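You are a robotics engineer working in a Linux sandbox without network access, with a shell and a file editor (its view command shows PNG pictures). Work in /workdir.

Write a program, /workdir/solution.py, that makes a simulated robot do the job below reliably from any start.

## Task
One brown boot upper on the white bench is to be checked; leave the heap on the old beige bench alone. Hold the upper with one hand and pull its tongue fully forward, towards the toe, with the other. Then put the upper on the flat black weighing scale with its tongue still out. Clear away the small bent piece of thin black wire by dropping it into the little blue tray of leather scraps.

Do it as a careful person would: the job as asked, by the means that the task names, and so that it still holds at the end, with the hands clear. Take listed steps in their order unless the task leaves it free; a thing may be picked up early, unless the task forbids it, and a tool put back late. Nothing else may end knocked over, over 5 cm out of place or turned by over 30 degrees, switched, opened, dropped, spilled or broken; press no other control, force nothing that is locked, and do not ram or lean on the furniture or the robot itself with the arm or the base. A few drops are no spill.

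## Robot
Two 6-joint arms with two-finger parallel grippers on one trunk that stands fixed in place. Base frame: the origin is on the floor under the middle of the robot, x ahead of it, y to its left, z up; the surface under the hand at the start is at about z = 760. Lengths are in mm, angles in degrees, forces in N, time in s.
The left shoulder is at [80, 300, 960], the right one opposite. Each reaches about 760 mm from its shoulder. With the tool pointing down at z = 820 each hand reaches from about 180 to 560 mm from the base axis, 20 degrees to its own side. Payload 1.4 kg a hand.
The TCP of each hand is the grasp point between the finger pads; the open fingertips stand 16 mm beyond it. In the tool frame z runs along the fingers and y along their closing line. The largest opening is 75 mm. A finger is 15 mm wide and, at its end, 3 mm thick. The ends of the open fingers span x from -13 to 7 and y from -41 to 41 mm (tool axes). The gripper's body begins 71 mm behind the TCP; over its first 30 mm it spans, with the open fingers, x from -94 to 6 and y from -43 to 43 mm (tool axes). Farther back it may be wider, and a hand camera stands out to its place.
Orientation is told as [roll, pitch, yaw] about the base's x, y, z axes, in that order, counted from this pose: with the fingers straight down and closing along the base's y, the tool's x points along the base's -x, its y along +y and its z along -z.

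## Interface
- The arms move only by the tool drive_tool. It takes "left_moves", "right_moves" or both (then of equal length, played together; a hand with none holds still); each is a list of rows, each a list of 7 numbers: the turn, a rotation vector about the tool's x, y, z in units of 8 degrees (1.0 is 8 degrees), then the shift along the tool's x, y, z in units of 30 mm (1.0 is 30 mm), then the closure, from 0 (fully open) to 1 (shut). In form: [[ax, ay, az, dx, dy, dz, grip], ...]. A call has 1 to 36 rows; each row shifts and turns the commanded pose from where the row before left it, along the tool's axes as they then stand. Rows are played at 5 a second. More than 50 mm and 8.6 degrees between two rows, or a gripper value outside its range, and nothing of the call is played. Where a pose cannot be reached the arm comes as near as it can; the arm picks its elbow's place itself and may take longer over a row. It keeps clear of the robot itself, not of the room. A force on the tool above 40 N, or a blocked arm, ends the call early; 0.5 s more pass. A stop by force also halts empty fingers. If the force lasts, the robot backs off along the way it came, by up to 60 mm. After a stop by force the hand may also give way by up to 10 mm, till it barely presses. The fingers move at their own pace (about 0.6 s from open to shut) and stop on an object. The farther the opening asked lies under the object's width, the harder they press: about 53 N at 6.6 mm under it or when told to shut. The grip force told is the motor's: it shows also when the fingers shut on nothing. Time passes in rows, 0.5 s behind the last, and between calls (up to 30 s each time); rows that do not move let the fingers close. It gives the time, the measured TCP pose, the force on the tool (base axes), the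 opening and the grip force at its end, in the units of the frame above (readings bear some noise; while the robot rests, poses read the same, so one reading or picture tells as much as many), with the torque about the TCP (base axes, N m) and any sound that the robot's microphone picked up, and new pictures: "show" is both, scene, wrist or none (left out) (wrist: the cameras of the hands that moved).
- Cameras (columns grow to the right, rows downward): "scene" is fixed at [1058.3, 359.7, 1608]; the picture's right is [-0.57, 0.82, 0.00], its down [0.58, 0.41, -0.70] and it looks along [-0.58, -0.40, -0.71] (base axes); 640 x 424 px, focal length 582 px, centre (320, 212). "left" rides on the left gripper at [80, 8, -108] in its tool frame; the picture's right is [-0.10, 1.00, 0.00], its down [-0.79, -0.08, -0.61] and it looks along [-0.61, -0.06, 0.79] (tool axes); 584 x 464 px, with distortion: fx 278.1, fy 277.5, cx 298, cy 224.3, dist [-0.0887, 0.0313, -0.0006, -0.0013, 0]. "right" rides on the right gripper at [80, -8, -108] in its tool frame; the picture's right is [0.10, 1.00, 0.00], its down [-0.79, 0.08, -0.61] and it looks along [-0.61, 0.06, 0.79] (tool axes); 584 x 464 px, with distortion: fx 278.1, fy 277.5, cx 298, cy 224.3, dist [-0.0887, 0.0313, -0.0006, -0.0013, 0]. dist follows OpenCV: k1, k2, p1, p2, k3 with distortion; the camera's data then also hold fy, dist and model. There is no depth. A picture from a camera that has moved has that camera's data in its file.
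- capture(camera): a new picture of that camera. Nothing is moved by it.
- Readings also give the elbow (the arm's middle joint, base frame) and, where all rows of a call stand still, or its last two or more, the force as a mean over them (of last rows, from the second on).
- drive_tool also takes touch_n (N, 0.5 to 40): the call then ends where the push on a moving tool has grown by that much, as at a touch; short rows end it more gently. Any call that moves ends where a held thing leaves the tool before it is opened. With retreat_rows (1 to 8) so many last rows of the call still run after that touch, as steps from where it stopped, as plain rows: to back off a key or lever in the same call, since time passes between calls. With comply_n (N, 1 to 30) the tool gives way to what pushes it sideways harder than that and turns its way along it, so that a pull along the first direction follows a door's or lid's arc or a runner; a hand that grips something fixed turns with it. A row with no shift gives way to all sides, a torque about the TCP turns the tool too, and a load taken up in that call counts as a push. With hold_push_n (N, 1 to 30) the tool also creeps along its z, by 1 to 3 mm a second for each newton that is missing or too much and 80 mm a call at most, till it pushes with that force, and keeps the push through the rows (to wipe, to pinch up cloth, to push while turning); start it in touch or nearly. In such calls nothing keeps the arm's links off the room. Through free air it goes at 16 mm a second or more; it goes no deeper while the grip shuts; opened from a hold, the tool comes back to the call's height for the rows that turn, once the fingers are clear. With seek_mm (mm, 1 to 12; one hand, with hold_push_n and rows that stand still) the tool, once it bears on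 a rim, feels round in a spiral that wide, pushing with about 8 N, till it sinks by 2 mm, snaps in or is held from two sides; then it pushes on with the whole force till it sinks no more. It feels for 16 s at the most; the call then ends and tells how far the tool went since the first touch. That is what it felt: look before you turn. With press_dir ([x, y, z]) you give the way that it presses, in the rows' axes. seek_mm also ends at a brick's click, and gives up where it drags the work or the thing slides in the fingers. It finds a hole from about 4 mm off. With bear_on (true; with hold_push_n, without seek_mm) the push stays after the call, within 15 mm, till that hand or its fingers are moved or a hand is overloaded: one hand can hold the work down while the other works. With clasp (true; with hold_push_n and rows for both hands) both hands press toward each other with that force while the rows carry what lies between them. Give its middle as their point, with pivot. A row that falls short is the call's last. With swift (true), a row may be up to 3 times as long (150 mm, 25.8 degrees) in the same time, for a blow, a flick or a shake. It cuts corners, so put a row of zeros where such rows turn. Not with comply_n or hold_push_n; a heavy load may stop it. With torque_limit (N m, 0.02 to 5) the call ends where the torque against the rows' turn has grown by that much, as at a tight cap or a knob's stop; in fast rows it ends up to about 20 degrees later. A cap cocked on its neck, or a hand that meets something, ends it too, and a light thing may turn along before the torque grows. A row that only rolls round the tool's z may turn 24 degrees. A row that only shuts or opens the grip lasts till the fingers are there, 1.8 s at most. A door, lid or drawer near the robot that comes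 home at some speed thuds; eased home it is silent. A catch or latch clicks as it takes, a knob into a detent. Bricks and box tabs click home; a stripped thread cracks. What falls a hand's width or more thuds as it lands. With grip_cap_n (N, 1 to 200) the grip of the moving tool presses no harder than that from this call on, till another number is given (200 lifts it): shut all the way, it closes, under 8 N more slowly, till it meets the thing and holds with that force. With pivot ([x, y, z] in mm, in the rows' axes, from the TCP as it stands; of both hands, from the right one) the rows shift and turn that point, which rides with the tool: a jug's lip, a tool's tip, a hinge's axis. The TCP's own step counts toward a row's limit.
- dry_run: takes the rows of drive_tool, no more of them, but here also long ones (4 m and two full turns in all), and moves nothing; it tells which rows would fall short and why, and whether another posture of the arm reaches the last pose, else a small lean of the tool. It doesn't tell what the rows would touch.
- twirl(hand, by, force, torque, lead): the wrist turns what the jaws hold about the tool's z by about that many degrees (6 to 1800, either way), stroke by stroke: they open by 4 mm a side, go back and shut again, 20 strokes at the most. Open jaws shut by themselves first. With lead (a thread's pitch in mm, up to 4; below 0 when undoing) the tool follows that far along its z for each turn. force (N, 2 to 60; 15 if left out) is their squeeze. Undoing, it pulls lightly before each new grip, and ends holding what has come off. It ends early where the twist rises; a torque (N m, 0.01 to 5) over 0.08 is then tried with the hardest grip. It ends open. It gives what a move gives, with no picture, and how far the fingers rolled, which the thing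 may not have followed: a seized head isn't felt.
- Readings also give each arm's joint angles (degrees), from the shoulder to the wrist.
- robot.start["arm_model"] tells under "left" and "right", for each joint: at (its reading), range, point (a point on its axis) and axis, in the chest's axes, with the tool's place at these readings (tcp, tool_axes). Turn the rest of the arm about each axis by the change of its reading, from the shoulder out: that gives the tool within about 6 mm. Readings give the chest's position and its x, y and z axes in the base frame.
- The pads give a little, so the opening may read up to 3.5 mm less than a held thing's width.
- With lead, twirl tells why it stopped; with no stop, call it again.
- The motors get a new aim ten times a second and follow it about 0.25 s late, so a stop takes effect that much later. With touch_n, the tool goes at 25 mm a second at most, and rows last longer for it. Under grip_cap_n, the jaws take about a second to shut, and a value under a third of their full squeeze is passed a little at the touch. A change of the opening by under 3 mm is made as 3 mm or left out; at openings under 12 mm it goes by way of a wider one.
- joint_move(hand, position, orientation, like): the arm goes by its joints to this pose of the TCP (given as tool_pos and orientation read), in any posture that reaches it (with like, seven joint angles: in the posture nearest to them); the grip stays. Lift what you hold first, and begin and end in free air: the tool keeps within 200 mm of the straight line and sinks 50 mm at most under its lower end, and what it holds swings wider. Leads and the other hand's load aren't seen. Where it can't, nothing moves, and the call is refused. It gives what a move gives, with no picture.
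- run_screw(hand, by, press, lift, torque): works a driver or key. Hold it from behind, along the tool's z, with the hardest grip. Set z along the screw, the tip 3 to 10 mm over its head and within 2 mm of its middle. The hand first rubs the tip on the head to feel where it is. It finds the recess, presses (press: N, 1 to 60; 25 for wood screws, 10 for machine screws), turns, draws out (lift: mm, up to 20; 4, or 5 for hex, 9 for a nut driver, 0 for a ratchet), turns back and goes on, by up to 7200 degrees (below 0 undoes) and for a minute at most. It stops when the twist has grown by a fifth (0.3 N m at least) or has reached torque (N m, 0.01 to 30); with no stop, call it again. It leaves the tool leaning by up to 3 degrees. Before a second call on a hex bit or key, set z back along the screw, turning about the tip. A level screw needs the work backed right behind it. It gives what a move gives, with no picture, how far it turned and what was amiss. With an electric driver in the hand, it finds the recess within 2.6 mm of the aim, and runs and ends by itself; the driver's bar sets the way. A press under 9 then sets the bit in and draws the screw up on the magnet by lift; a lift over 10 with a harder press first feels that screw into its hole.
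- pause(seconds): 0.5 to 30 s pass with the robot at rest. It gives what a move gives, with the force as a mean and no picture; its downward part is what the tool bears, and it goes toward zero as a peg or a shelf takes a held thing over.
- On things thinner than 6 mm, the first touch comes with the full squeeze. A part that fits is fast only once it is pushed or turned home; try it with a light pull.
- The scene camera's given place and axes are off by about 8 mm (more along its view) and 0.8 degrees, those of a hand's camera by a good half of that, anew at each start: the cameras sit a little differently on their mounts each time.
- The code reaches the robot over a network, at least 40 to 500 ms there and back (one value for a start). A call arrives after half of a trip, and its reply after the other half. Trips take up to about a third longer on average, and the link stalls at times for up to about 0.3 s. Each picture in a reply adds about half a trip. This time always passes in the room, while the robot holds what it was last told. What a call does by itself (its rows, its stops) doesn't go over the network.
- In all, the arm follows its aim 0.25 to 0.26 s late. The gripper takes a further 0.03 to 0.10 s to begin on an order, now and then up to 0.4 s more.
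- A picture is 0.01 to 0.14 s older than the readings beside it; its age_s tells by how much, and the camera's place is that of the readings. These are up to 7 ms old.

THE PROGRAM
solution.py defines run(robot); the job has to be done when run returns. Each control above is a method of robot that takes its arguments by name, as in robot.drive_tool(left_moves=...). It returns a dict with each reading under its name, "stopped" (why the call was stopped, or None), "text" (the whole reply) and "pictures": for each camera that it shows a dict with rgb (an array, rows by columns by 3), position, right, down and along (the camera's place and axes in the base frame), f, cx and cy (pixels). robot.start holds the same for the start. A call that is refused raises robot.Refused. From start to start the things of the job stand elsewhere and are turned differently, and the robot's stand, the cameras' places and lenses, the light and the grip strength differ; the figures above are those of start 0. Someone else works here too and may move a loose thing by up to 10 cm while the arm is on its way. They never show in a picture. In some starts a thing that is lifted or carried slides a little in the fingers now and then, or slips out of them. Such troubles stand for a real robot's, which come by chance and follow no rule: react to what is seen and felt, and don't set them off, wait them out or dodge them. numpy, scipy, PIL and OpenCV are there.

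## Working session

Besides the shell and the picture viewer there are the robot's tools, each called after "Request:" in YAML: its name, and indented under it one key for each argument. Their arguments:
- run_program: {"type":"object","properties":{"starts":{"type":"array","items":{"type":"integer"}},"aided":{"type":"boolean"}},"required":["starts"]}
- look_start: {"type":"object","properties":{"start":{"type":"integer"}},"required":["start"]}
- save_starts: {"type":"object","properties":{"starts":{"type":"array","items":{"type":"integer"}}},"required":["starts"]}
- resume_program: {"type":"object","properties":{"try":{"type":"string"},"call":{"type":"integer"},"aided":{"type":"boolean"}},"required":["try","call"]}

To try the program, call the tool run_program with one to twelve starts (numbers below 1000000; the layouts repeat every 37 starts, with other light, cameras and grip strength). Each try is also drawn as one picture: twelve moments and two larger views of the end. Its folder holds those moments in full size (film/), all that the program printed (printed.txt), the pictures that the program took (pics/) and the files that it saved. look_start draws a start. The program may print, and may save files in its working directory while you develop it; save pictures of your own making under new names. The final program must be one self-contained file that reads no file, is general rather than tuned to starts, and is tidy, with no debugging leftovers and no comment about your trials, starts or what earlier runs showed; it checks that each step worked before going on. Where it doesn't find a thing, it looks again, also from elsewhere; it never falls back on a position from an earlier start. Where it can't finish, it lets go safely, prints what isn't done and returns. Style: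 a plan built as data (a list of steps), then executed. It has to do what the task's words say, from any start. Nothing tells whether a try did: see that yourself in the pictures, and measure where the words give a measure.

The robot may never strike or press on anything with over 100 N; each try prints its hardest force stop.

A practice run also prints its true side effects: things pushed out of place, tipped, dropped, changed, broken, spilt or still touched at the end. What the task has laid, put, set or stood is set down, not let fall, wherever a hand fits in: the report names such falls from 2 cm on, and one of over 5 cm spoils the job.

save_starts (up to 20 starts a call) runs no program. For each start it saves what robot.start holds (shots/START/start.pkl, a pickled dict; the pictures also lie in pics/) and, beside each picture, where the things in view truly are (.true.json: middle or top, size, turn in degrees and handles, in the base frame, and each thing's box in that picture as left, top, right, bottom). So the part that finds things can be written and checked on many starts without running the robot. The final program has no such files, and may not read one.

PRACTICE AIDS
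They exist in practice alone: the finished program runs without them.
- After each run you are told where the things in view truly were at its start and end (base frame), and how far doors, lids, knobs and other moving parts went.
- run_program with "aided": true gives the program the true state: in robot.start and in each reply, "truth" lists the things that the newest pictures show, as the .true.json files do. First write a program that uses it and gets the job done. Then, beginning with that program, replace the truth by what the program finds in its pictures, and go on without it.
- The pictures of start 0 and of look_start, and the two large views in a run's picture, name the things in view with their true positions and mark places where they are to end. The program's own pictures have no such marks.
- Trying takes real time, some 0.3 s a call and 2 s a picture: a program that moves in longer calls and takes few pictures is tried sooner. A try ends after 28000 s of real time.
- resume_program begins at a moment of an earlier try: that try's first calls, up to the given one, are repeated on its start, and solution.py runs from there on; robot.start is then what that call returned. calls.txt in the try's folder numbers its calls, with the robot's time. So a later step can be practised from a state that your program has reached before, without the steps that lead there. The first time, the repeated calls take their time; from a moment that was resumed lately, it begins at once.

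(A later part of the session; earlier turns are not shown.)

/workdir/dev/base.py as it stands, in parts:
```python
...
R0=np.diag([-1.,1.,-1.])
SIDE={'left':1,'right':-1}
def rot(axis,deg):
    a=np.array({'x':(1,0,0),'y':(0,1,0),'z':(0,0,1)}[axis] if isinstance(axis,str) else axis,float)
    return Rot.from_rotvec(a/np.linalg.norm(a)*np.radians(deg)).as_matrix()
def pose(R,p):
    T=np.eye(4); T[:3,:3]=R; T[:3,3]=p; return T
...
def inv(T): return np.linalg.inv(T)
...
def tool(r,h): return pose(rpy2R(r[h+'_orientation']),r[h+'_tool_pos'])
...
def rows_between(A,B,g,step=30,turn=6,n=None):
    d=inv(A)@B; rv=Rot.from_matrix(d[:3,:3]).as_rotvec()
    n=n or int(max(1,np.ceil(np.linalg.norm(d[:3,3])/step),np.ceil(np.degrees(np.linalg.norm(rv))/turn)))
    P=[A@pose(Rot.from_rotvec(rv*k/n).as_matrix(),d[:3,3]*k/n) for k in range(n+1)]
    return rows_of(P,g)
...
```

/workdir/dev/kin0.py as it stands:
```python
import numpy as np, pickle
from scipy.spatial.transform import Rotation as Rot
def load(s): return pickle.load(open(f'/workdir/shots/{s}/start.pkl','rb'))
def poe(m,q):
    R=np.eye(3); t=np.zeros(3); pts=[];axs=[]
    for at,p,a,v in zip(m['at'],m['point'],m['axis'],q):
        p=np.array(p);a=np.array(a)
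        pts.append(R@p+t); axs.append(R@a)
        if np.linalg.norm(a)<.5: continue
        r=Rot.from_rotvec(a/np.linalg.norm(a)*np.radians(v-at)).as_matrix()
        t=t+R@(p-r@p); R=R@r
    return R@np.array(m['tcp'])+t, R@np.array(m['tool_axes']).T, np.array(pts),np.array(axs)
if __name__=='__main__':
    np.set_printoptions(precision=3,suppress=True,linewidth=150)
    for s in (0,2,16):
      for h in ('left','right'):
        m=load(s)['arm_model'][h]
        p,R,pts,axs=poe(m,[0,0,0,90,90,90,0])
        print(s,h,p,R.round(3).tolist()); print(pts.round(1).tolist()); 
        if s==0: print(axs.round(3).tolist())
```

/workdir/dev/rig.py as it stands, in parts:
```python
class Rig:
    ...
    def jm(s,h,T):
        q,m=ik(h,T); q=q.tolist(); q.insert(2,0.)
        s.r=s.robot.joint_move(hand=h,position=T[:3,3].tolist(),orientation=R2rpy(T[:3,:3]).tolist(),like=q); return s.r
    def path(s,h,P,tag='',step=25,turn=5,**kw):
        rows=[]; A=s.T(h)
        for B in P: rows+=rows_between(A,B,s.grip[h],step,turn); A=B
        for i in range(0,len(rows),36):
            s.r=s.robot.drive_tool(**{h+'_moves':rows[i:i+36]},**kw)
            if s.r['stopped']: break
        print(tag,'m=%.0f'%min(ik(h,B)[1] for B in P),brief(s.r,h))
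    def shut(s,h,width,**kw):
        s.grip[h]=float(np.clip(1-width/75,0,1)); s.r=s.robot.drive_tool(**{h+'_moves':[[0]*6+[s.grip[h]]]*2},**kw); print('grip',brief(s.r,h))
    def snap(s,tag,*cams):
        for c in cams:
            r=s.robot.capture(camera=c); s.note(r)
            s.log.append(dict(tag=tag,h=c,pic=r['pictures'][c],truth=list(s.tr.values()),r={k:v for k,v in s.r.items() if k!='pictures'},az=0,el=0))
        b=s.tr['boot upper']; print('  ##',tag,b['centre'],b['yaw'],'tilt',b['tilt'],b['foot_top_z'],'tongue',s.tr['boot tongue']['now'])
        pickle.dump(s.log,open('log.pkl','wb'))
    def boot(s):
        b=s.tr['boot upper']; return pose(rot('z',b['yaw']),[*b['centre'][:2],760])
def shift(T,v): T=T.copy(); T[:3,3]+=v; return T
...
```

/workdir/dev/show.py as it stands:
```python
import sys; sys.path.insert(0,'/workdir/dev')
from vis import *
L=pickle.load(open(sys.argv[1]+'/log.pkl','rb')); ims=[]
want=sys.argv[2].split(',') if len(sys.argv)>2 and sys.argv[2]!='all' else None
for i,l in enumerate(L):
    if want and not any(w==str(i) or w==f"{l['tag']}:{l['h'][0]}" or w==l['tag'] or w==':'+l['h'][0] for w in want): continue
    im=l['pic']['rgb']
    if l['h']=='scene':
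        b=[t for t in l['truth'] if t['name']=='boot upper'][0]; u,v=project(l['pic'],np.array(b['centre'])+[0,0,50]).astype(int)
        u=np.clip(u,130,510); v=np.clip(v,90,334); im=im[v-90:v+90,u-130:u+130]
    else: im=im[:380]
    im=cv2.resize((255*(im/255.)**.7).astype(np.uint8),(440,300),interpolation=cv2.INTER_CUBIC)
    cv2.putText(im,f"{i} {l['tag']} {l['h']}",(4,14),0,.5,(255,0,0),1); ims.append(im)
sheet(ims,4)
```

View /workdir/viz/a.png

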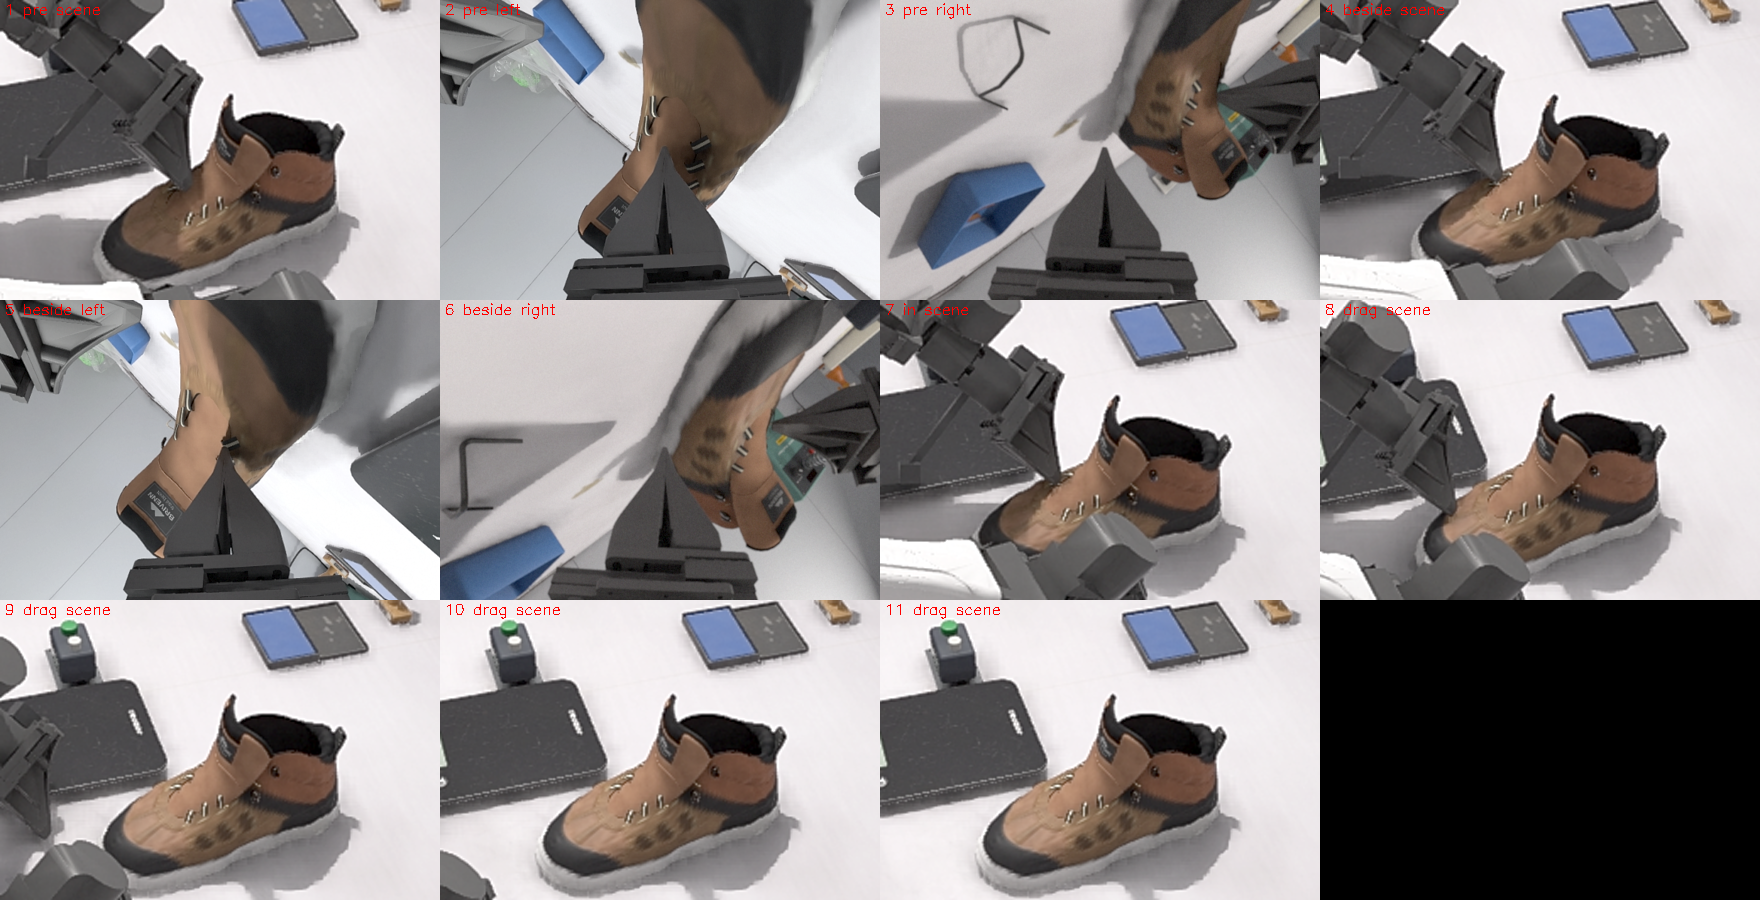

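```bash
cd /workdir; cat > dev/e7.py <<'E'
F=np.diag([1,-1,1,1.])
def flank(y,x=50,lean=40,tilt=38,toe=4):
    R=rot('z',180+toe)@rot('x',lean)@rot('y',-tilt)@R0
    return pose(R,np.array([x,y,28])-R@[0,0,14])
def both(g,T,tag,n=None,**kw):
    n=n or int(max(np.linalg.norm(T[h][:3,3]-g.T(h)[:3,3]) for h in T)/15)+1
    g.r=g.robot.drive_tool(**{h+'_moves':rows_between(g.T(h),T[h],g.grip[h],n=n) for h in T},**kw)
    print(tag,[np.round(g.T(h)[:3,3]-T[h][:3,3]).tolist() for h in T],'gap %.0f'%np.linalg.norm(g.T('left')[:3,3]-g.T('right')[:3,3]),g.r['left_wrist_force'],g.r['right_wrist_force'],g.r['stopped'])
def run(robot):
    g=Rig(robot); g.snap('start','scene'); B=g.boot(); x0=B[0,3]
    def at(B,y,dz=0): return dict(left=shift(B@F@flank(y)@F,[0,0,dz]),right=shift(B@flank(y),[0,0,dz]))
    for h,T in at(B,80,110).items(): g.jm(h,shift(T,[-70,0,0])); g.shut(h,0)
    for k in range(3):
        both(g,{h:shift(T,[-30,0,0]) for h,T in at(B,75,75).items()},'pre'); g.snap('pre','scene','left','right'); B0,B=B,g.boot()
        if np.abs(B-B0).max()<3: break
    both(g,at(B,70),'beside'); both(g,at(B,70),'beside'); g.snap('beside','scene','left','right'); x=B[0,3]
    both(g,at(B,50),'in'); g.snap('in','scene')
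    if x0>650:
        for k in range(3):
            both(g,{h:shift(g.T(h),[0,-6*SIDE[h],0]) for h in SIDE},'squeeze')
        g.snap('in','scene')
        for k in range(4):
            both(g,{h:shift(g.T(h),[(460-x)/4,(-20-B[1,3])/4,0]) for h in SIDE},'drag'); g.snap('drag','scene')
    else:
        both(g,{h:g.T(h) for h in SIDE},'clasp',n=15,clasp=True,hold_push_n=7); g.snap('in','scene')
        for k in range(2):
            both(g,{h:shift(g.T(h),[(460-x)/2,(-20-B[1,3])/2,0]) for h in SIDE},'drag',clasp=True,hold_push_n=7); g.snap('drag','scene')
    both(g,{h:shift(g.T(h),[0,35*SIDE[h],5]) for h in SIDE},'out'); g.snap('out','scene')
E
cat dev/base.py dev/rig.py dev/e7.py > solution.py
```

```text
(no output)
```

Request:
run_program:
  starts: [3,21]
  aided: true

```text
start 3: the program ran to its end; ended at 22 s after 30 calls; force stops 0; side effects: none; picture: runs/013_start3/film.png
truly, at the start (base frame, mm): boot upper middle [724.0, -94.0, 827.0], turned -175.0 degrees; boot tongue middle [721.0, -93.0, 869.0], turned to -0.0 degrees (shut 0.0, open 75.0); kitchen scale pan top [584.0, 160.0, 778.0], turned -90.0 degrees; bent wire tie middle [631.0, -216.0, 774.0], turned 141.0 degrees; scrap tray middle [782.0, -279.0, 777.0], turned 49.0 degrees; count key middle [610.0, 315.0, 816.0], slid to -0.0 (shut 0.0, open 6.0); zero key middle [610.0, 283.0, 816.0], slid to -0.0 (shut 0.0, open 6.0); kitchen scale tare button middle [480.0, 105.0, 779.0], slid to -0.0 (shut 0.0, open 2.0); kitchen scale middle [566.0, 160.0, 769.0], turned -90.0 degrees; strip of arrow stickers middle [313.0, -295.0, 764.0], its own corners [[298.0, -206.0, 760.0], [282.0, -380.0, 760.0], [325.0, -384.0, 771.0], [341.0, -210.0, 771.0]], 89%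 lying open
truly, at the end (base frame, mm): boot upper middle [615.0, -75.0, 827.0], turned 163.0 degrees; boot tongue middle [613.0, -73.0, 869.0], turned to -0.0 degrees (shut 0.0, open 75.0); kitchen scale pan top [584.0, 160.0, 778.0], turned -90.0 degrees; bent wire tie middle [631.0, -216.0, 774.0], turned 141.0 degrees; scrap tray middle [782.0, -279.0, 777.0], turned 49.0 degrees; kitchen scale tare button middle [480.0, 105.0, 779.0], slid to -0.0 (shut 0.0, open 2.0); kitchen scale middle [566.0, 160.0, 769.0], turned -90.0 degrees; strip of arrow stickers middle [313.0, -295.0, 764.0], its own corners [[298.0, -206.0, 760.0], [282.0, -380.0, 760.0], [325.0, -384.0, 771.0], [341.0, -210.0, 771.0]], 89% lying open; zero key middle [610.0, 283.0, 816.0], slid to -0.0 (shut 0.0, open 6.0); count key middle [610.0, 315.0, 816.0], slid to -0.0 (shut 0.0, open 6.0); long white string middle [419.0, -436.0, 761.0]; leather offcut middle [760.0, -249.0, 765.0], turned 57.0 degrees; leather offcut middle [773.0, -270.0, 765.0], turned 40.0 degrees; leather offcut middle [796.0, -280.0, 765.0], turned 50.0 degrees
truly, parts that move: boot tongue turns from 0 (shut) to 75 (open) degrees: -0 at the start, -0 to -0 on the way, -0 at the end; count key slides from 0 (shut) to 6 (open) mm: -0 at the start, -0 to -0 on the way, -0 at the end; zero key slides from 0 (shut) to 6 (open) mm: -0 at the start, -0 to -0 on the way, -0 at the end; kitchen scale tare button slides from 0 (shut) to 2 (open) mm: -0 at the start, -0 to -0 on the way, -0 at the end
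  ## start [724.0, -94.0, 827.0] -175.0 tilt 0 [760.0, 894.0] tongue -0.0
grip t=2.6 l p=[588.5, -12.0, 913.3] o=[-47.1, -28.7, 27.8] F=[-2.2, 1.3, 1.5] M=[0.03, 0.02, -0.01] w=0.0 g=45.7 stop=None
grip t=5.2 r p=[603.0, -187.9, 907.4] o=[46.8, -28.0, -17.9] F=[-6.8, 0.2, -0.4] M=[0.0, -0.03, -0.03] w=0.0 g=45.6 stop=None
pre [[-1.0, -0.0, 0.0], [-1.0, -1.0, 4.0]] gap 166 [-9.0, 3.1, -0.3] [-11.8, 0.3, 0.0] None
  ## pre [724.0, -94.0, 827.0] -175.0 tilt 0 [760.0, 894.0] tongue -0.0
beside [[-0.0, -1.0, -2.0], [-1.0, 0.0, 0.0]] gap 154 [-11.2, 4.2, 2.3] [-11.2, -0.5, 2.9] None
beside [[0.0, -0.0, -1.0], [1.0, 0.0, 1.0]] gap 155 [-8.9, 3.3, 1.6] [-6.9, 0.1, 1.6] None
  ## beside [724.0, -94.0, 827.0] -175.0 tilt 0 [760.0, 894.0] tongue -0.0
in [[1.0, 5.0, 1.0], [1.0, -0.0, -3.0]] gap 121 [-12.7, 6.6, 1.7] [3.9, 0.2, -0.3] None
  ## in [724.0, -94.0, 827.0] -175.0 tilt 0 [760.0, 894.0] tongue -0.0
squeeze [[1.0, 1.0, 2.0], [1.0, -4.0, -0.0]] gap 113 [-14.5, 7.3, 1.9] [1.8, -1.2, 0.2] None
squeeze [[3.0, 5.0, -1.0], [2.0, -6.0, -0.0]] gap 112 [7.9, -2.3, 0.2] [-2.8, -1.0, 0.8] None
squeeze [[9.0, 2.0, 16.0], [2.0, -5.0, -0.0]] gap 109 [-7.0, 4.7, 2.4] [-10.6, -3.3, 1.7] None
  ## in [724.0, -94.0, 827.0] -175.0 tilt 0 [760.0, 894.0] tongue -0.0
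drag [[-14.0, 15.0, -48.0], [0.0, -3.0, -8.0]] gap 126 [11.4, -2.2, -5.2] [10.5, -1.5, -3.3] None
  ## drag [683.0, -96.0, 830.0] 169.0 tilt 3 [759.0, 900.0] tongue -0.0
drag [[26.0, -13.0, 41.0], [-3.0, 4.0, -1.0]] gap 110 [8.2, 0.0, -0.8] [5.7, -1.3, -2.0] None
  ## drag [618.0, -80.0, 827.0] 161.0 tilt 0 [760.0, 894.0] tongue -0.0
drag [[-24.0, -1.0, -20.0], [-5.0, 8.0, 4.0]] gap 98 [1.2, -0.2, -0.2] [4.8, 0.1, -1.3] None
  ## drag [615.0, -75.0, 827.0] 163.0 tilt 0 [760.0, 894.0] tongue -0.0
drag [[-2.0, -0.0, 1.0], [0.0, 0.0, -0.0]] gap 98 [4.1, -1.0, -3.0] [3.0, 1.0, -3.1] None
  ## drag [615.0, -75.0, 827.0] 163.0 tilt 0 [760.0, 894.0] tongue -0.0
out [[-1.0, -2.0, 0.0], [2.0, 3.0, 2.0]] gap 162 [1.7, -1.8, -3.6] [1.9, 2.7, -3.1] None
  ## out [615.0, -75.0, 827.0] 163.0 tilt 0 [760.0, 894.0] tongue -0.0

start 21: the program ran to its end; ended at 21 s after 24 calls; force stops 0; side effects: upper held is still touched; picture: runs/013_start21/film.png
truly, at the start (base frame, mm): boot upper middle [610.0, 13.0, 827.0], turned 176.0 degrees; boot tongue middle [608.0, 14.0, 869.0], turned to -0.0 degrees (shut 0.0, open 75.0); kitchen scale pan top [624.0, 210.0, 778.0], turned -90.0 degrees; bent wire tie middle [560.0, -182.0, 774.0], turned -151.0 degrees; scrap tray middle [758.0, -154.0, 777.0], turned 47.0 degrees; strip of arrow stickers middle [363.0, -245.0, 764.0], its own corners [[348.0, -156.0, 760.0], [332.0, -330.0, 760.0], [375.0, -334.0, 771.0], [391.0, -159.0, 771.0]], 89% lying open; kitchen scale tare button middle [520.0, 155.0, 779.0], slid to -0.0 (shut 0.0, open 2.0); long white string middle [469.0, -386.0, 761.0]
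truly, at the end (base frame, mm): boot upper middle [462.0, -17.0, 827.0], turned -179.0 degrees; boot tongue middle [460.0, -16.0, 869.0], turned to -0.0 degrees (shut 0.0, open 75.0); kitchen scale pan top [624.0, 210.0, 778.0], turned -90.0 degrees; bent wire tie middle [560.0, -182.0, 774.0], turned -151.0 degrees; scrap tray middle [758.0, -154.0, 777.0], turned 47.0 degrees; kitchen scale tare button middle [520.0, 155.0, 779.0], slid to -0.0 (shut 0.0, open 2.0); strip of arrow stickers middle [363.0, -245.0, 764.0], its own corners [[348.0, -156.0, 760.0], [332.0, -330.0, 760.0], [375.0, -334.0, 771.0], [391.0, -159.0, 771.0]], 89% lying open; kitchen scale middle [606.0, 210.0, 769.0], turned -90.0 degrees; long white string middle [469.0, -386.0, 761.0]; leather offcut middle [737.0, -123.0, 765.0], turned 55.0 degrees; leather offcut middle [749.0, -145.0, 765.0], turned 38.0 degrees; leather offcut middle [772.0, -155.0, 765.0], turned 48.0 degrees; leather offcut middle [785.0, -177.0, 765.0], turned 46.0 degrees; zero key middle [660.0, 333.0, 816.0], slid to -0.0 (shut 0.0, open 6.0); count key middle [660.0, 365.0, 816.0], slid to -0.0 (shut 0.0, open 6.0)
truly, parts that move: boot tongue turns from 0 (shut) to 75 (open) degrees: -0 at the start, -0 to -0 on the way, -0 at the end; kitchen scale tare button slides from 0 (shut) to 2 (open) mm: -0 at the start, -0 to -0 on the way, -0 at the end; zero key slides from 0 (shut) to 6 (open) mm: -0 at the start, -0 to -0 on the way, -0 at the end; count key slides from 0 (shut) to 6 (open) mm: -0 at the start, -0 to -0 on the way, -0 at the end
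  ## start [610.0, 13.0, 827.0] 176.0 tilt 0 [760.0, 894.0] tongue -0.0
grip t=2.9 l p=[489.7, 104.1, 911.1] o=[-47.2, -28.9, 19.2] F=[0.0, 0.4, 1.1] M=[0.02, 0.0, 0.02] w=0.0 g=37.1 stop=None
grip t=5.7 r p=[477.2, -70.5, 911.9] o=[46.9, -28.6, -26.9] F=[0.0, -0.3, 1.1] M=[-0.07, 0.01, 0.0] w=0.0 g=40.9 stop=None
pre [[-6.0, -1.0, -4.0], [-3.0, 1.0, -3.0]] gap 163 [-6.6, 0.1, 1.8] [-4.5, -0.2, 1.2] None
  ## pre [610.0, 13.0, 827.0] 176.0 tilt 0 [760.0, 894.0] tongue -0.0
beside [[1.0, 0.0, 1.0], [-3.0, -0.0, -2.0]] gap 156 [-2.9, 0.5, 1.9] [-4.5, -0.6, 3.2] None
beside [[1.0, -0.0, 1.0], [3.0, 1.0, 3.0]] gap 154 [-4.7, 0.1, 1.9] [-7.2, -2.0, 2.4] None
  ## beside [610.0, 13.0, 827.0] 176.0 tilt 0 [760.0, 894.0] tongue -0.0
in [[2.0, 6.0, 0.0], [2.0, -5.0, 2.0]] gap 127 [-4.7, 2.6, 3.3] [-5.7, -3.3, 2.7] None
  ## in [611.0, 13.0, 827.0] 176.0 tilt 0 [760.0, 894.0] tongue -0.0
clasp [[7.0, -1.0, -4.0], [9.0, 0.0, -6.0]] gap 126 [-5.0, 7.4, 2.9] [-6.4, -8.7, 4.1] None
  ## in [611.0, 13.0, 827.0] 176.0 tilt 0 [760.0, 894.0] tongue -0.0
drag [[14.0, -0.0, -3.0], [21.0, 1.0, 0.0]] gap 124 [3.8, 6.6, 0.7] [7.7, -4.5, -3.8] None
  ## drag [555.0, -2.0, 827.0] 179.0 tilt 0 [760.0, 894.0] tongue -0.0
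drag [[-5.0, -1.0, -2.0], [2.0, -2.0, -0.0]] gap 125 [4.9, 6.6, -1.1] [7.4, -7.5, -0.8] None
  ## drag [480.0, -18.0, 827.0] -178.0 tilt 0 [760.0, 894.0] tongue -0.0
out [[-19.0, -31.0, 0.0], [-21.0, 31.0, -4.0]] gap 133 [2.5, -2.5, -2.0] [2.2, 1.6, -2.6] None
  ## out [462.0, -17.0, 827.0] -179.0 tilt 0 [760.0, 894.0] tongue -0.0
```

```bash
cd /workdir; sed -i 's/if x0>650:/if False:/; s/hold_push_n=7/hold_push_n=6/g; s/\[0,35\*SIDE\[h\],5\]/[0,60*SIDE[h],5]/' dev/e7.py; cat dev/base.py dev/rig.py dev/e7.py > solution.py
```

```text
(no output)
```

Request:
run_program:
  starts: [3,29,33]
  aided: true

```text
start 3: the program ran to its end; ended at 22 s after 28 calls; force stops 1, the hardest at 40 N; side effects: none; picture: runs/014_start3/film.png
truly, at the start (base frame, mm): boot upper middle [724.0, -94.0, 827.0], turned -175.0 degrees; boot tongue middle [721.0, -93.0, 869.0], turned to -0.0 degrees (shut 0.0, open 75.0); kitchen scale pan top [584.0, 160.0, 778.0], turned -90.0 degrees; bent wire tie middle [631.0, -216.0, 774.0], turned 141.0 degrees; scrap tray middle [782.0, -279.0, 777.0], turned 49.0 degrees; count key middle [610.0, 315.0, 816.0], slid to -0.0 (shut 0.0, open 6.0); zero key middle [610.0, 283.0, 816.0], slid to -0.0 (shut 0.0, open 6.0); kitchen scale tare button middle [480.0, 105.0, 779.0], slid to -0.0 (shut 0.0, open 2.0); kitchen scale middle [566.0, 160.0, 769.0], turned -90.0 degrees; strip of arrow stickers middle [313.0, -295.0, 764.0], its own corners [[298.0, -206.0, 760.0], [282.0, -380.0, 760.0], [325.0, -384.0, 771.0], [341.0, -210.0, 771.0]], 89% lying open
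truly, at the end (base frame, mm): boot upper middle [792.0, -46.0, 827.0], turned -173.0 degrees; boot tongue middle [790.0, -45.0, 869.0], turned to -0.0 degrees (shut 0.0, open 75.0); kitchen scale pan top [584.0, 160.0, 778.0], turned -90.0 degrees; bent wire tie middle [631.0, -216.0, 774.0], turned 141.0 degrees; scrap tray middle [782.0, -279.0, 777.0], turned 49.0 degrees; kitchen scale tare button middle [480.0, 105.0, 779.0], slid to -0.0 (shut 0.0, open 2.0); strip of arrow stickers middle [313.0, -295.0, 764.0], its own corners [[298.0, -206.0, 760.0], [282.0, -380.0, 760.0], [325.0, -384.0, 771.0], [341.0, -210.0, 771.0]], 89% lying open; kitchen scale middle [566.0, 160.0, 769.0], turned -90.0 degrees; long white string middle [419.0, -436.0, 761.0]; zero key middle [610.0, 283.0, 816.0], slid to -0.0 (shut 0.0, open 6.0); count key middle [610.0, 315.0, 816.0], slid to -0.0 (shut 0.0, open 6.0); leather offcut middle [760.0, -249.0, 765.0], turned 57.0 degrees
truly, parts that move: boot tongue turns from 0 (shut) to 75 (open) degrees: -0 at the start, -0 to -0 on the way, -0 at the end; count key slides from 0 (shut) to 6 (open) mm: -0 at the start, -0 to -0 on the way, -0 at the end; zero key slides from 0 (shut) to 6 (open) mm: -0 at the start, -0 to -0 on the way, -0 at the end; kitchen scale tare button slides from 0 (shut) to 2 (open) mm: -0 at the start, -0 to -0 on the way, -0 at the end
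  ## start [724.0, -94.0, 827.0] -175.0 tilt 0 [760.0, 894.0] tongue -0.0
grip t=2.6 l p=[588.5, -12.0, 913.3] o=[-47.1, -28.7, 27.8] F=[-2.2, 1.3, 1.5] M=[0.03, 0.02, -0.01] w=0.0 g=45.7 stop=None
grip t=5.2 r p=[603.3, -188.4, 908.1] o=[46.6, -28.0, -18.0] F=[-5.3, 0.0, -0.1] M=[0.0, -0.02, -0.03] w=0.0 g=45.6 stop=None
pre [[-1.0, 0.0, -0.0], [-1.0, 0.0, 4.0]] gap 165 [-6.4, 1.9, -0.1] [0.5, -0.5, 0.2] None
  ## pre [792.0, -46.0, 827.0] -173.0 tilt 0 [760.0, 894.0] tongue -0.0
pre [[-23.0, -15.0, -6.0], [-31.0, -16.0, -6.0]] gap 165 [-15.1, 4.7, 0.1] [-6.2, -1.0, 2.4] None
  ## pre [792.0, -46.0, 827.0] -173.0 tilt 0 [760.0, 894.0] tongue -0.0
beside [[-45.0, -11.0, 62.0], [-57.0, -21.0, 75.0]] gap 165 [-12.7, 3.0, 0.9] [-5.7, -1.0, 1.4] None
beside [[-38.0, -8.0, 54.0], [-57.0, -20.0, 70.0]] gap 167 [-14.6, 3.9, 0.9] [-3.8, -1.3, 1.8] None
  ## beside [792.0, -46.0, 827.0] -173.0 tilt 0 [760.0, 894.0] tongue -0.0
in [[-32.0, 8.0, 58.0], [-53.0, -39.0, 71.0]] gap 162 [-2.6, 1.2, 0.8] [-3.0, -1.1, 2.0] None
  ## in [792.0, -46.0, 827.0] -173.0 tilt 0 [760.0, 894.0] tongue -0.0
clasp [[-24.0, 6.0, -64.0], [3.0, 1.0, 4.0]] gap 185 [-11.7, 2.6, -0.6] [0.8, 0.5, -1.7] stopped in row 2 (left hand): the force on the tool passed its limit at 40 N (the readings are from after the stop); the commanded pose is now the measured one
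  ## in [792.0, -46.0, 827.0] -173.0 tilt 0 [760.0, 894.0] tongue -0.0
drag [[12.0, -38.0, 23.0], [-6.0, 33.0, -19.0]] gap 102 [5.8, -2.2, -1.5] [5.7, 0.4, -1.7] None
  ## drag [792.0, -46.0, 827.0] -173.0 tilt 0 [760.0, 894.0] tongue -0.0
drag [[0.0, -33.0, 14.0], [-1.0, 35.0, -14.0]] gap 28 [3.3, -3.3, -2.5] [3.9, -0.3, -1.9] None
  ## drag [792.0, -46.0, 827.0] -173.0 tilt 0 [760.0, 894.0] tongue -0.0
out [[-1.0, -3.0, 1.0], [1.0, 1.0, 3.0]] gap 142 [0.5, -2.9, -1.5] [2.7, 2.3, -2.5] None
  ## out [792.0, -46.0, 827.0] -173.0 tilt 0 [760.0, 894.0] tongue -0.0

start 29: the program ran to its end; ended at 23 s after 24 calls; force stops 0; side effects: none; picture: runs/014_start29/film.png
truly, at the start (base frame, mm): boot upper middle [662.0, -55.0, 827.0], turned -176.0 degrees; boot tongue middle [659.0, -54.0, 869.0], turned to -0.0 degrees (shut 0.0, open 75.0); kitchen scale pan top [590.0, 160.0, 778.0], turned -90.0 degrees; bent wire tie middle [532.0, -214.0, 774.0], turned -52.0 degrees; scrap tray middle [702.0, -211.0, 777.0], turned 98.0 degrees; strip of arrow stickers middle [313.0, -295.0, 764.0], its own corners [[298.0, -206.0, 760.0], [282.0, -380.0, 760.0], [325.0, -384.0, 771.0], [341.0, -210.0, 771.0]], 89% lying open; kitchen scale tare button middle [486.0, 105.0, 779.0], slid to -0.0 (shut 0.0, open 2.0); count key middle [610.0, 315.0, 816.0], slid to -0.0 (shut 0.0, open 6.0); zero key middle [610.0, 283.0, 816.0], slid to -0.0 (shut 0.0, open 6.0); long white string middle [419.0, -436.0, 761.0]; kitchen scale middle [572.0, 160.0, 769.0], turned -90.0 degrees
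truly, at the end (base frame, mm): boot upper middle [476.0, -26.0, 827.0], turned 179.0 degrees; boot tongue middle [473.0, -25.0, 869.0], turned to -0.0 degrees (shut 0.0, open 75.0); kitchen scale pan top [590.0, 160.0, 778.0], turned -90.0 degrees; bent wire tie middle [532.0, -214.0, 774.0], turned -52.0 degrees; scrap tray middle [702.0, -211.0, 777.0], turned 98.0 degrees; kitchen scale tare button middle [486.0, 105.0, 779.0], slid to -0.0 (shut 0.0, open 2.0); kitchen scale middle [572.0, 160.0, 769.0], turned -90.0 degrees; strip of arrow stickers middle [313.0, -295.0, 764.0], its own corners [[298.0, -206.0, 760.0], [282.0, -380.0, 760.0], [325.0, -384.0, 771.0], [341.0, -210.0, 771.0]], 89% lying open; leather offcut middle [664.0, -208.0, 765.0], turned 106.0 degrees; leather offcut middle [690.0, -212.0, 765.0], turned 89.0 degrees; zero key middle [610.0, 283.0, 816.0], slid to -0.0 (shut 0.0, open 6.0); leather offcut middle [712.0, -201.0, 765.0], turned 99.0 degrees; long white string middle [419.0, -436.0, 761.0]; count key middle [610.0, 315.0, 816.0], slid to -0.0 (shut 0.0, open 6.0); leather offcut middle [737.0, -205.0, 765.0], turned 97.0 degrees
truly, parts that move: boot tongue turns from 0 (shut) to 75 (open) degrees: -0 at the start, -0 to -0 on the way, -0 at the end; kitchen scale tare button slides from 0 (shut) to 2 (open) mm: -0 at the start, -0 to -0 on the way, -0 at the end; count key slides from 0 (shut) to 6 (open) mm: -0 at the start, -0 to -0 on the way, -0 at the end; zero key slides from 0 (shut) to 6 (open) mm: -0 at the start, -0 to -0 on the way, -0 at the end
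  ## start [662.0, -55.0, 827.0] -176.0 tilt 0 [760.0, 894.0] tongue -0.0
grip t=3.0 l p=[529.9, 28.1, 914.5] o=[-47.5, -29.0, 27.0] F=[-1.8, -0.3, 1.6] M=[0.01, -0.04, -0.01] w=0.0 g=39.5 stop=None
grip t=5.7 r p=[541.5, -146.8, 911.5] o=[46.9, -29.0, -18.8] F=[0.4, -0.3, 0.5] M=[-0.01, 0.01, -0.01] w=0.0 g=37.9 stop=None
pre [[-4.0, 2.0, -7.0], [-4.0, -1.0, -3.0]] gap 168 [-5.7, 1.4, 1.1] [-9.5, -0.4, 0.8] None
  ## pre [662.0, -55.0, 827.0] -176.0 tilt 0 [760.0, 894.0] tongue -0.0
beside [[-1.0, -2.0, 0.0], [0.0, 2.0, 0.0]] gap 152 [-7.4, 2.6, 2.1] [-9.6, -0.8, 2.0] None
beside [[3.0, -2.0, 3.0], [4.0, 0.0, 3.0]] gap 153 [2.2, 0.0, -0.2] [5.6, 0.3, 0.3] None
  ## beside [662.0, -55.0, 827.0] -176.0 tilt 0 [760.0, 894.0] tongue -0.0
in [[-1.0, 4.0, -1.0], [-0.0, -4.0, -2.0]] gap 124 [-1.1, 1.1, 0.2] [1.8, -2.0, -0.3] None
  ## in [662.0, -54.0, 827.0] -177.0 tilt 0 [760.0, 894.0] tongue -0.0
clasp [[11.0, -2.0, 0.0], [4.0, 2.0, -3.0]] gap 120 [-5.7, 7.0, 3.9] [-3.5, -5.6, 1.5] None
  ## in [670.0, -60.0, 827.0] 178.0 tilt 0 [760.0, 894.0] tongue -0.0
drag [[17.0, -3.0, -2.0], [16.0, -2.0, -3.0]] gap 119 [5.4, 5.0, -0.4] [7.6, -5.9, -2.8] None
  ## drag [592.0, -41.0, 827.0] -177.0 tilt 0 [760.0, 894.0] tongue -0.0
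drag [[-0.0, 1.0, -1.0], [-3.0, -0.0, 0.0]] gap 120 [4.0, 6.2, 0.9] [5.6, -7.7, -1.2] None
  ## drag [490.0, -26.0, 827.0] -179.0 tilt 0 [760.0, 894.0] tongue -0.0
out [[-19.0, -28.0, -6.0], [-16.0, 33.0, 2.0]] gap 178 [2.7, -1.7, -1.2] [2.1, 0.9, -4.4] None
  ## out [476.0, -26.0, 827.0] 179.0 tilt 0 [760.0, 894.0] tongue -0.0

start 33: the program ran to its end; ended at 22 s after 28 calls; force stops 0; side effects: none; picture: runs/014_start33/film.png
truly, at the start (base frame, mm): boot upper middle [599.0, -33.0, 827.0], turned 165.0 degrees; boot tongue middle [597.0, -31.0, 869.0], turned to -0.0 degrees (shut 0.0, open 75.0); kitchen scale pan top [542.0, 210.0, 778.0], turned -90.0 degrees; bent wire tie middle [409.0, -184.0, 774.0], turned -85.0 degrees; scrap tray middle [681.0, -237.0, 777.0], turned 127.0 degrees; strip of arrow stickers middle [313.0, -245.0, 764.0], its own corners [[298.0, -156.0, 760.0], [282.0, -330.0, 760.0], [325.0, -334.0, 771.0], [341.0, -160.0, 771.0]], 89% lying open; kitchen scale tare button middle [438.0, 155.0, 779.0], slid to -0.0 (shut 0.0, open 2.0); kitchen scale middle [524.0, 210.0, 769.0], turned -90.0 degrees; long white string middle [419.0, -386.0, 761.0]
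truly, at the end (base frame, mm): boot upper middle [530.0, -31.0, 827.0], turned -175.0 degrees; boot tongue middle [527.0, -30.0, 869.0], turned to -0.0 degrees (shut 0.0, open 75.0); kitchen scale pan top [542.0, 210.0, 778.0], turned -90.0 degrees; bent wire tie middle [409.0, -184.0, 774.0], turned -85.0 degrees; scrap tray middle [681.0, -237.0, 777.0], turned 127.0 degrees; kitchen scale tare button middle [438.0, 155.0, 779.0], slid to -0.0 (shut 0.0, open 2.0); kitchen scale middle [524.0, 210.0, 769.0], turned -90.0 degrees; strip of arrow stickers middle [313.0, -245.0, 764.0], its own corners [[298.0, -156.0, 760.0], [282.0, -330.0, 760.0], [325.0, -334.0, 771.0], [341.0, -160.0, 771.0]], 89% lying open; leather offcut middle [646.0, -252.0, 765.0], turned 135.0 degrees; long white string middle [419.0, -386.0, 761.0]; zero key middle [610.0, 333.0, 816.0], slid to -0.0 (shut 0.0, open 6.0); leather offcut middle [671.0, -244.0, 765.0], turned 118.0 degrees; leather offcut middle [685.0, -223.0, 765.0], turned 128.0 degrees; leather offcut middle [709.0, -215.0, 765.0], turned 126.0 degrees; count key middle [610.0, 365.0, 816.0], slid to -0.0 (shut 0.0, open 6.0)
truly, parts that move: boot tongue turns from 0 (shut) to 75 (open) degrees: -0 at the start, -0 to -0 on the way, -0 at the end; kitchen scale tare button slides from 0 (shut) to 2 (open) mm: -0 at the start, -0 to -0 on the way, -0 at the end; zero key slides from 0 (shut) to 6 (open) mm: -0 at the start, -0 to -0 on the way, -0 at the end; count key slides from 0 (shut) to 6 (open) mm: -0 at the start, -0 to -0 on the way, -0 at the end
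  ## start [599.0, -33.0, 827.0] 165.0 tilt 0 [760.0, 894.0] tongue -0.0
grip t=2.8 l p=[496.8, 66.8, 910.5] o=[-47.0, -28.6, 8.0] F=[-2.9, 0.2, 1.5] M=[0.0, -0.01, 0.06] w=0.0 g=42.5 stop=None
grip t=5.5 r p=[452.1, -102.3, 910.2] o=[46.9, -28.4, -37.7] F=[0.9, 0.5, 2.6] M=[-0.02, 0.06, -0.01] w=0.0 g=44.1 stop=None
pre [[-4.0, -1.0, -1.0], [-7.0, -1.0, -5.0]] gap 166 [-6.7, 1.2, 0.9] [-4.5, -1.7, 0.8] None
  ## pre [530.0, 17.0, 827.0] 162.0 tilt 0 [760.0, 894.0] tongue -0.0
pre [[2.0, 1.0, -8.0], [5.0, -1.0, -3.0]] gap 166 [5.1, -2.2, -1.9] [3.6, 1.7, -1.7] None
  ## pre [530.0, 17.0, 827.0] 162.0 tilt 0 [760.0, 894.0] tongue -0.0
beside [[-1.0, -1.0, 7.0], [-5.0, 0.0, 5.0]] gap 156 [-6.8, 0.9, 3.9] [-2.6, -2.1, 2.9] None
beside [[-0.0, -0.0, 0.0], [1.0, 1.0, -0.0]] gap 154 [-6.3, 0.4, 3.7] [-2.2, 0.7, 4.0] None
  ## beside [530.0, 17.0, 827.0] 162.0 tilt 0 [760.0, 894.0] tongue -0.0
in [[4.0, 1.0, 0.0], [4.0, 0.0, 4.0]] gap 116 [-2.8, 0.2, 1.3] [-2.2, -2.4, 1.7] None
  ## in [530.0, 17.0, 827.0] 162.0 tilt 0 [760.0, 894.0] tongue -0.0
clasp [[-13.0, -42.0, -2.0], [14.0, 44.0, -0.0]] gap 25 [1.1, 1.5, 0.9] [-2.4, -2.7, 2.3] None
  ## in [528.0, -13.0, 827.0] 176.0 tilt 0 [760.0, 894.0] tongue -0.0
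drag [[-6.0, -9.0, -5.0], [1.0, 9.0, -10.0]] gap 6 [5.1, -0.7, -2.5] [3.6, 0.8, -2.2] None
  ## drag [530.0, -29.0, 827.0] -177.0 tilt 0 [760.0, 894.0] tongue -0.0
drag [[-6.0, -5.0, -1.0], [-7.0, -3.0, -0.0]] gap 4 [2.9, -1.0, -1.3] [3.0, 1.3, -2.0] None
  ## drag [530.0, -31.0, 827.0] -175.0 tilt 0 [760.0, 894.0] tongue -0.0
out [[1.0, -3.0, 2.0], [-1.0, 3.0, 0.0]] gap 118 [2.0, -2.3, -3.9] [2.3, 2.6, -2.9] None
  ## out [530.0, -31.0, 827.0] -175.0 tilt 0 [760.0, 894.0] tongue -0.0
```

```bash
cd /workdir; python3 dev/show.py runs/014_start33 "beside,in,drag"
```

```text
(no output)
```

View /workdir/viz/a.png

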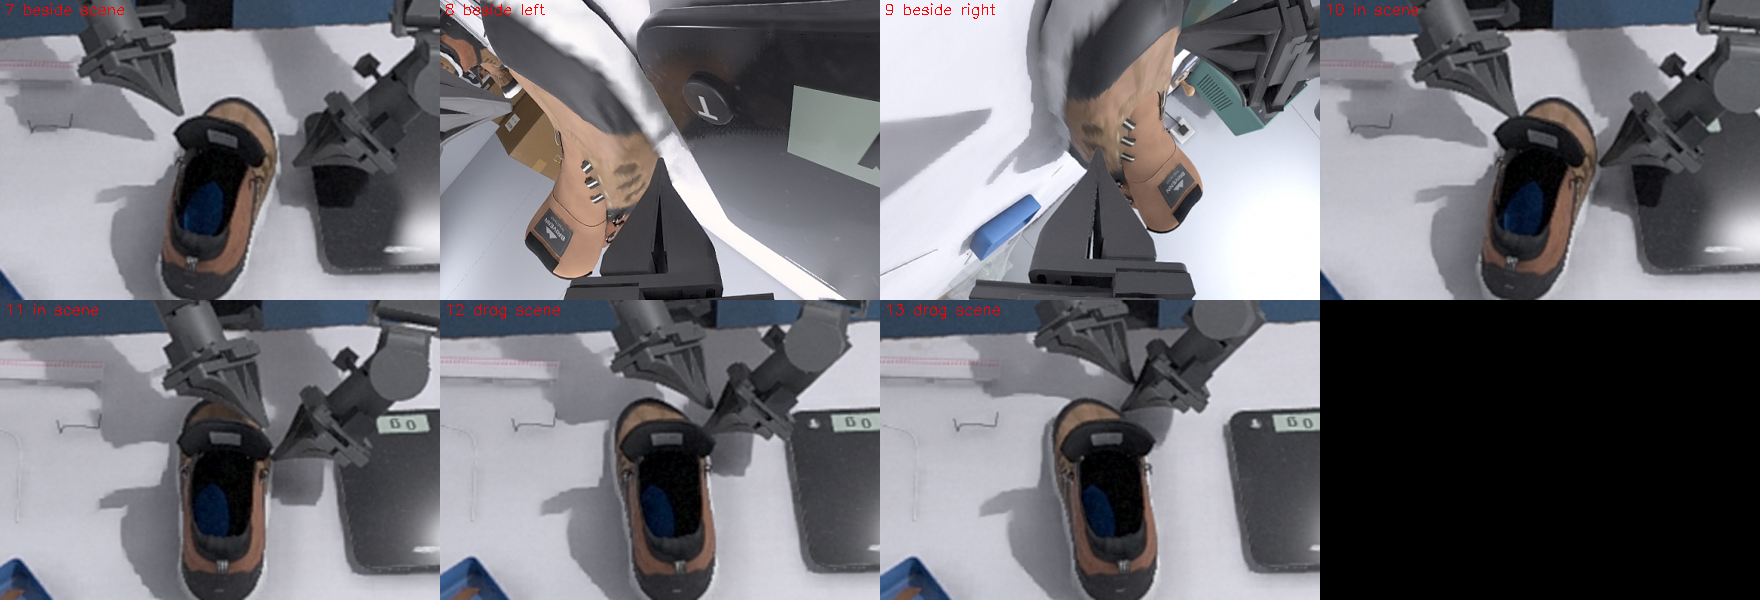

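```bash
cd /workdir/dev; export OMP_NUM_THREADS=1 OPENBLAS_NUM_THREADS=1; cat > k1.py <<'E'
import sys; sys.path.insert(0,'/workdir/dev')
from vis import *
from kin0 import load,poe
from scipy.optimize import least_squares
np.set_printoptions(precision=1,suppress=True,linewidth=200)
V=[v for v in pickle.load(open('all_views.pkl','rb')) if v['kind']!='scene' and v['fit']>.62]
M=load(0)['arm_model']
grp={}
for v in V: grp.setdefault((v['s'],v['kind']),[]).append(v)
for (s,h),vs in grp.items():
    if len(vs)<8: continue
    E=[];Js=[];Gs=[]
    for v in vs:
        T=tool(v['r'],h); D=v['C']@inv(v['C0']); Tt=D@T
        e=np.r_[Tt[:3,3]-T[:3,3],np.degrees(Rot.from_matrix(D[:3,:3]).as_rotvec())]; E.append(e)
        p,R,pts,axs=poe(M[h],v['r'][h+'_joint angles']); k=[0,1,3,4,5,6]
        J=np.array([np.r_[np.cross(axs[i],p-pts[i])*np.pi/180,axs[i]] for i in k]).T
        Jm=np.zeros((6,3)); Jm[:3]=T[:3,:3]
        # gravity torque proxies
        ms=[(1,(pts[1]+pts[3])/2,1.2),(3,(pts[3]+pts[4])/2,1.),(4,pts[5],.5),(6,(p+pts[5])/2,.7)]
        tau=np.array([sum(m*np.cross(c-pts[i],[0,0,-9.8e-3])@axs[i] for j,c,m in ms if j>=i) for i in k])
        Js.append(np.c_[J,Jm]); Gs.append(J*tau)
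    E=np.array(E); w=np.array([1,1,1,4,4,4.])
    print(s[5:16],h,len(vs),'mean',E.mean(0),'std',E.std(0))
    for name,A in (('offs',np.array(Js)),('offs+flex',np.concatenate([Js,np.array(Gs)[:,:,1:4]],2))):
        A2=(A*w[:,None]).reshape(-1,A.shape[2]); x=np.linalg.solve(A2.T@A2+np.eye(A.shape[2])*.3,A2.T@(E*w).ravel())
        print('    ',name,x,'res',(E-A@x).std(0))
E
python3 k1.py
```

```text
Traceback (most recent call last):
  File "/workdir/dev/k1.py", line 14, in <module>
    T=tool(v['r'],h); D=v['C']@inv(v['C0']); Tt=D@T
  File "/workdir/dev/base.py", line 32, in tool
    def tool(r,h): return pose(rpy2R(r[h+'_orientation']),r[h+'_tool_pos'])
                                     ~^^^^^^^^^^^^^^^^^^
KeyError: 'right_orientation'
```

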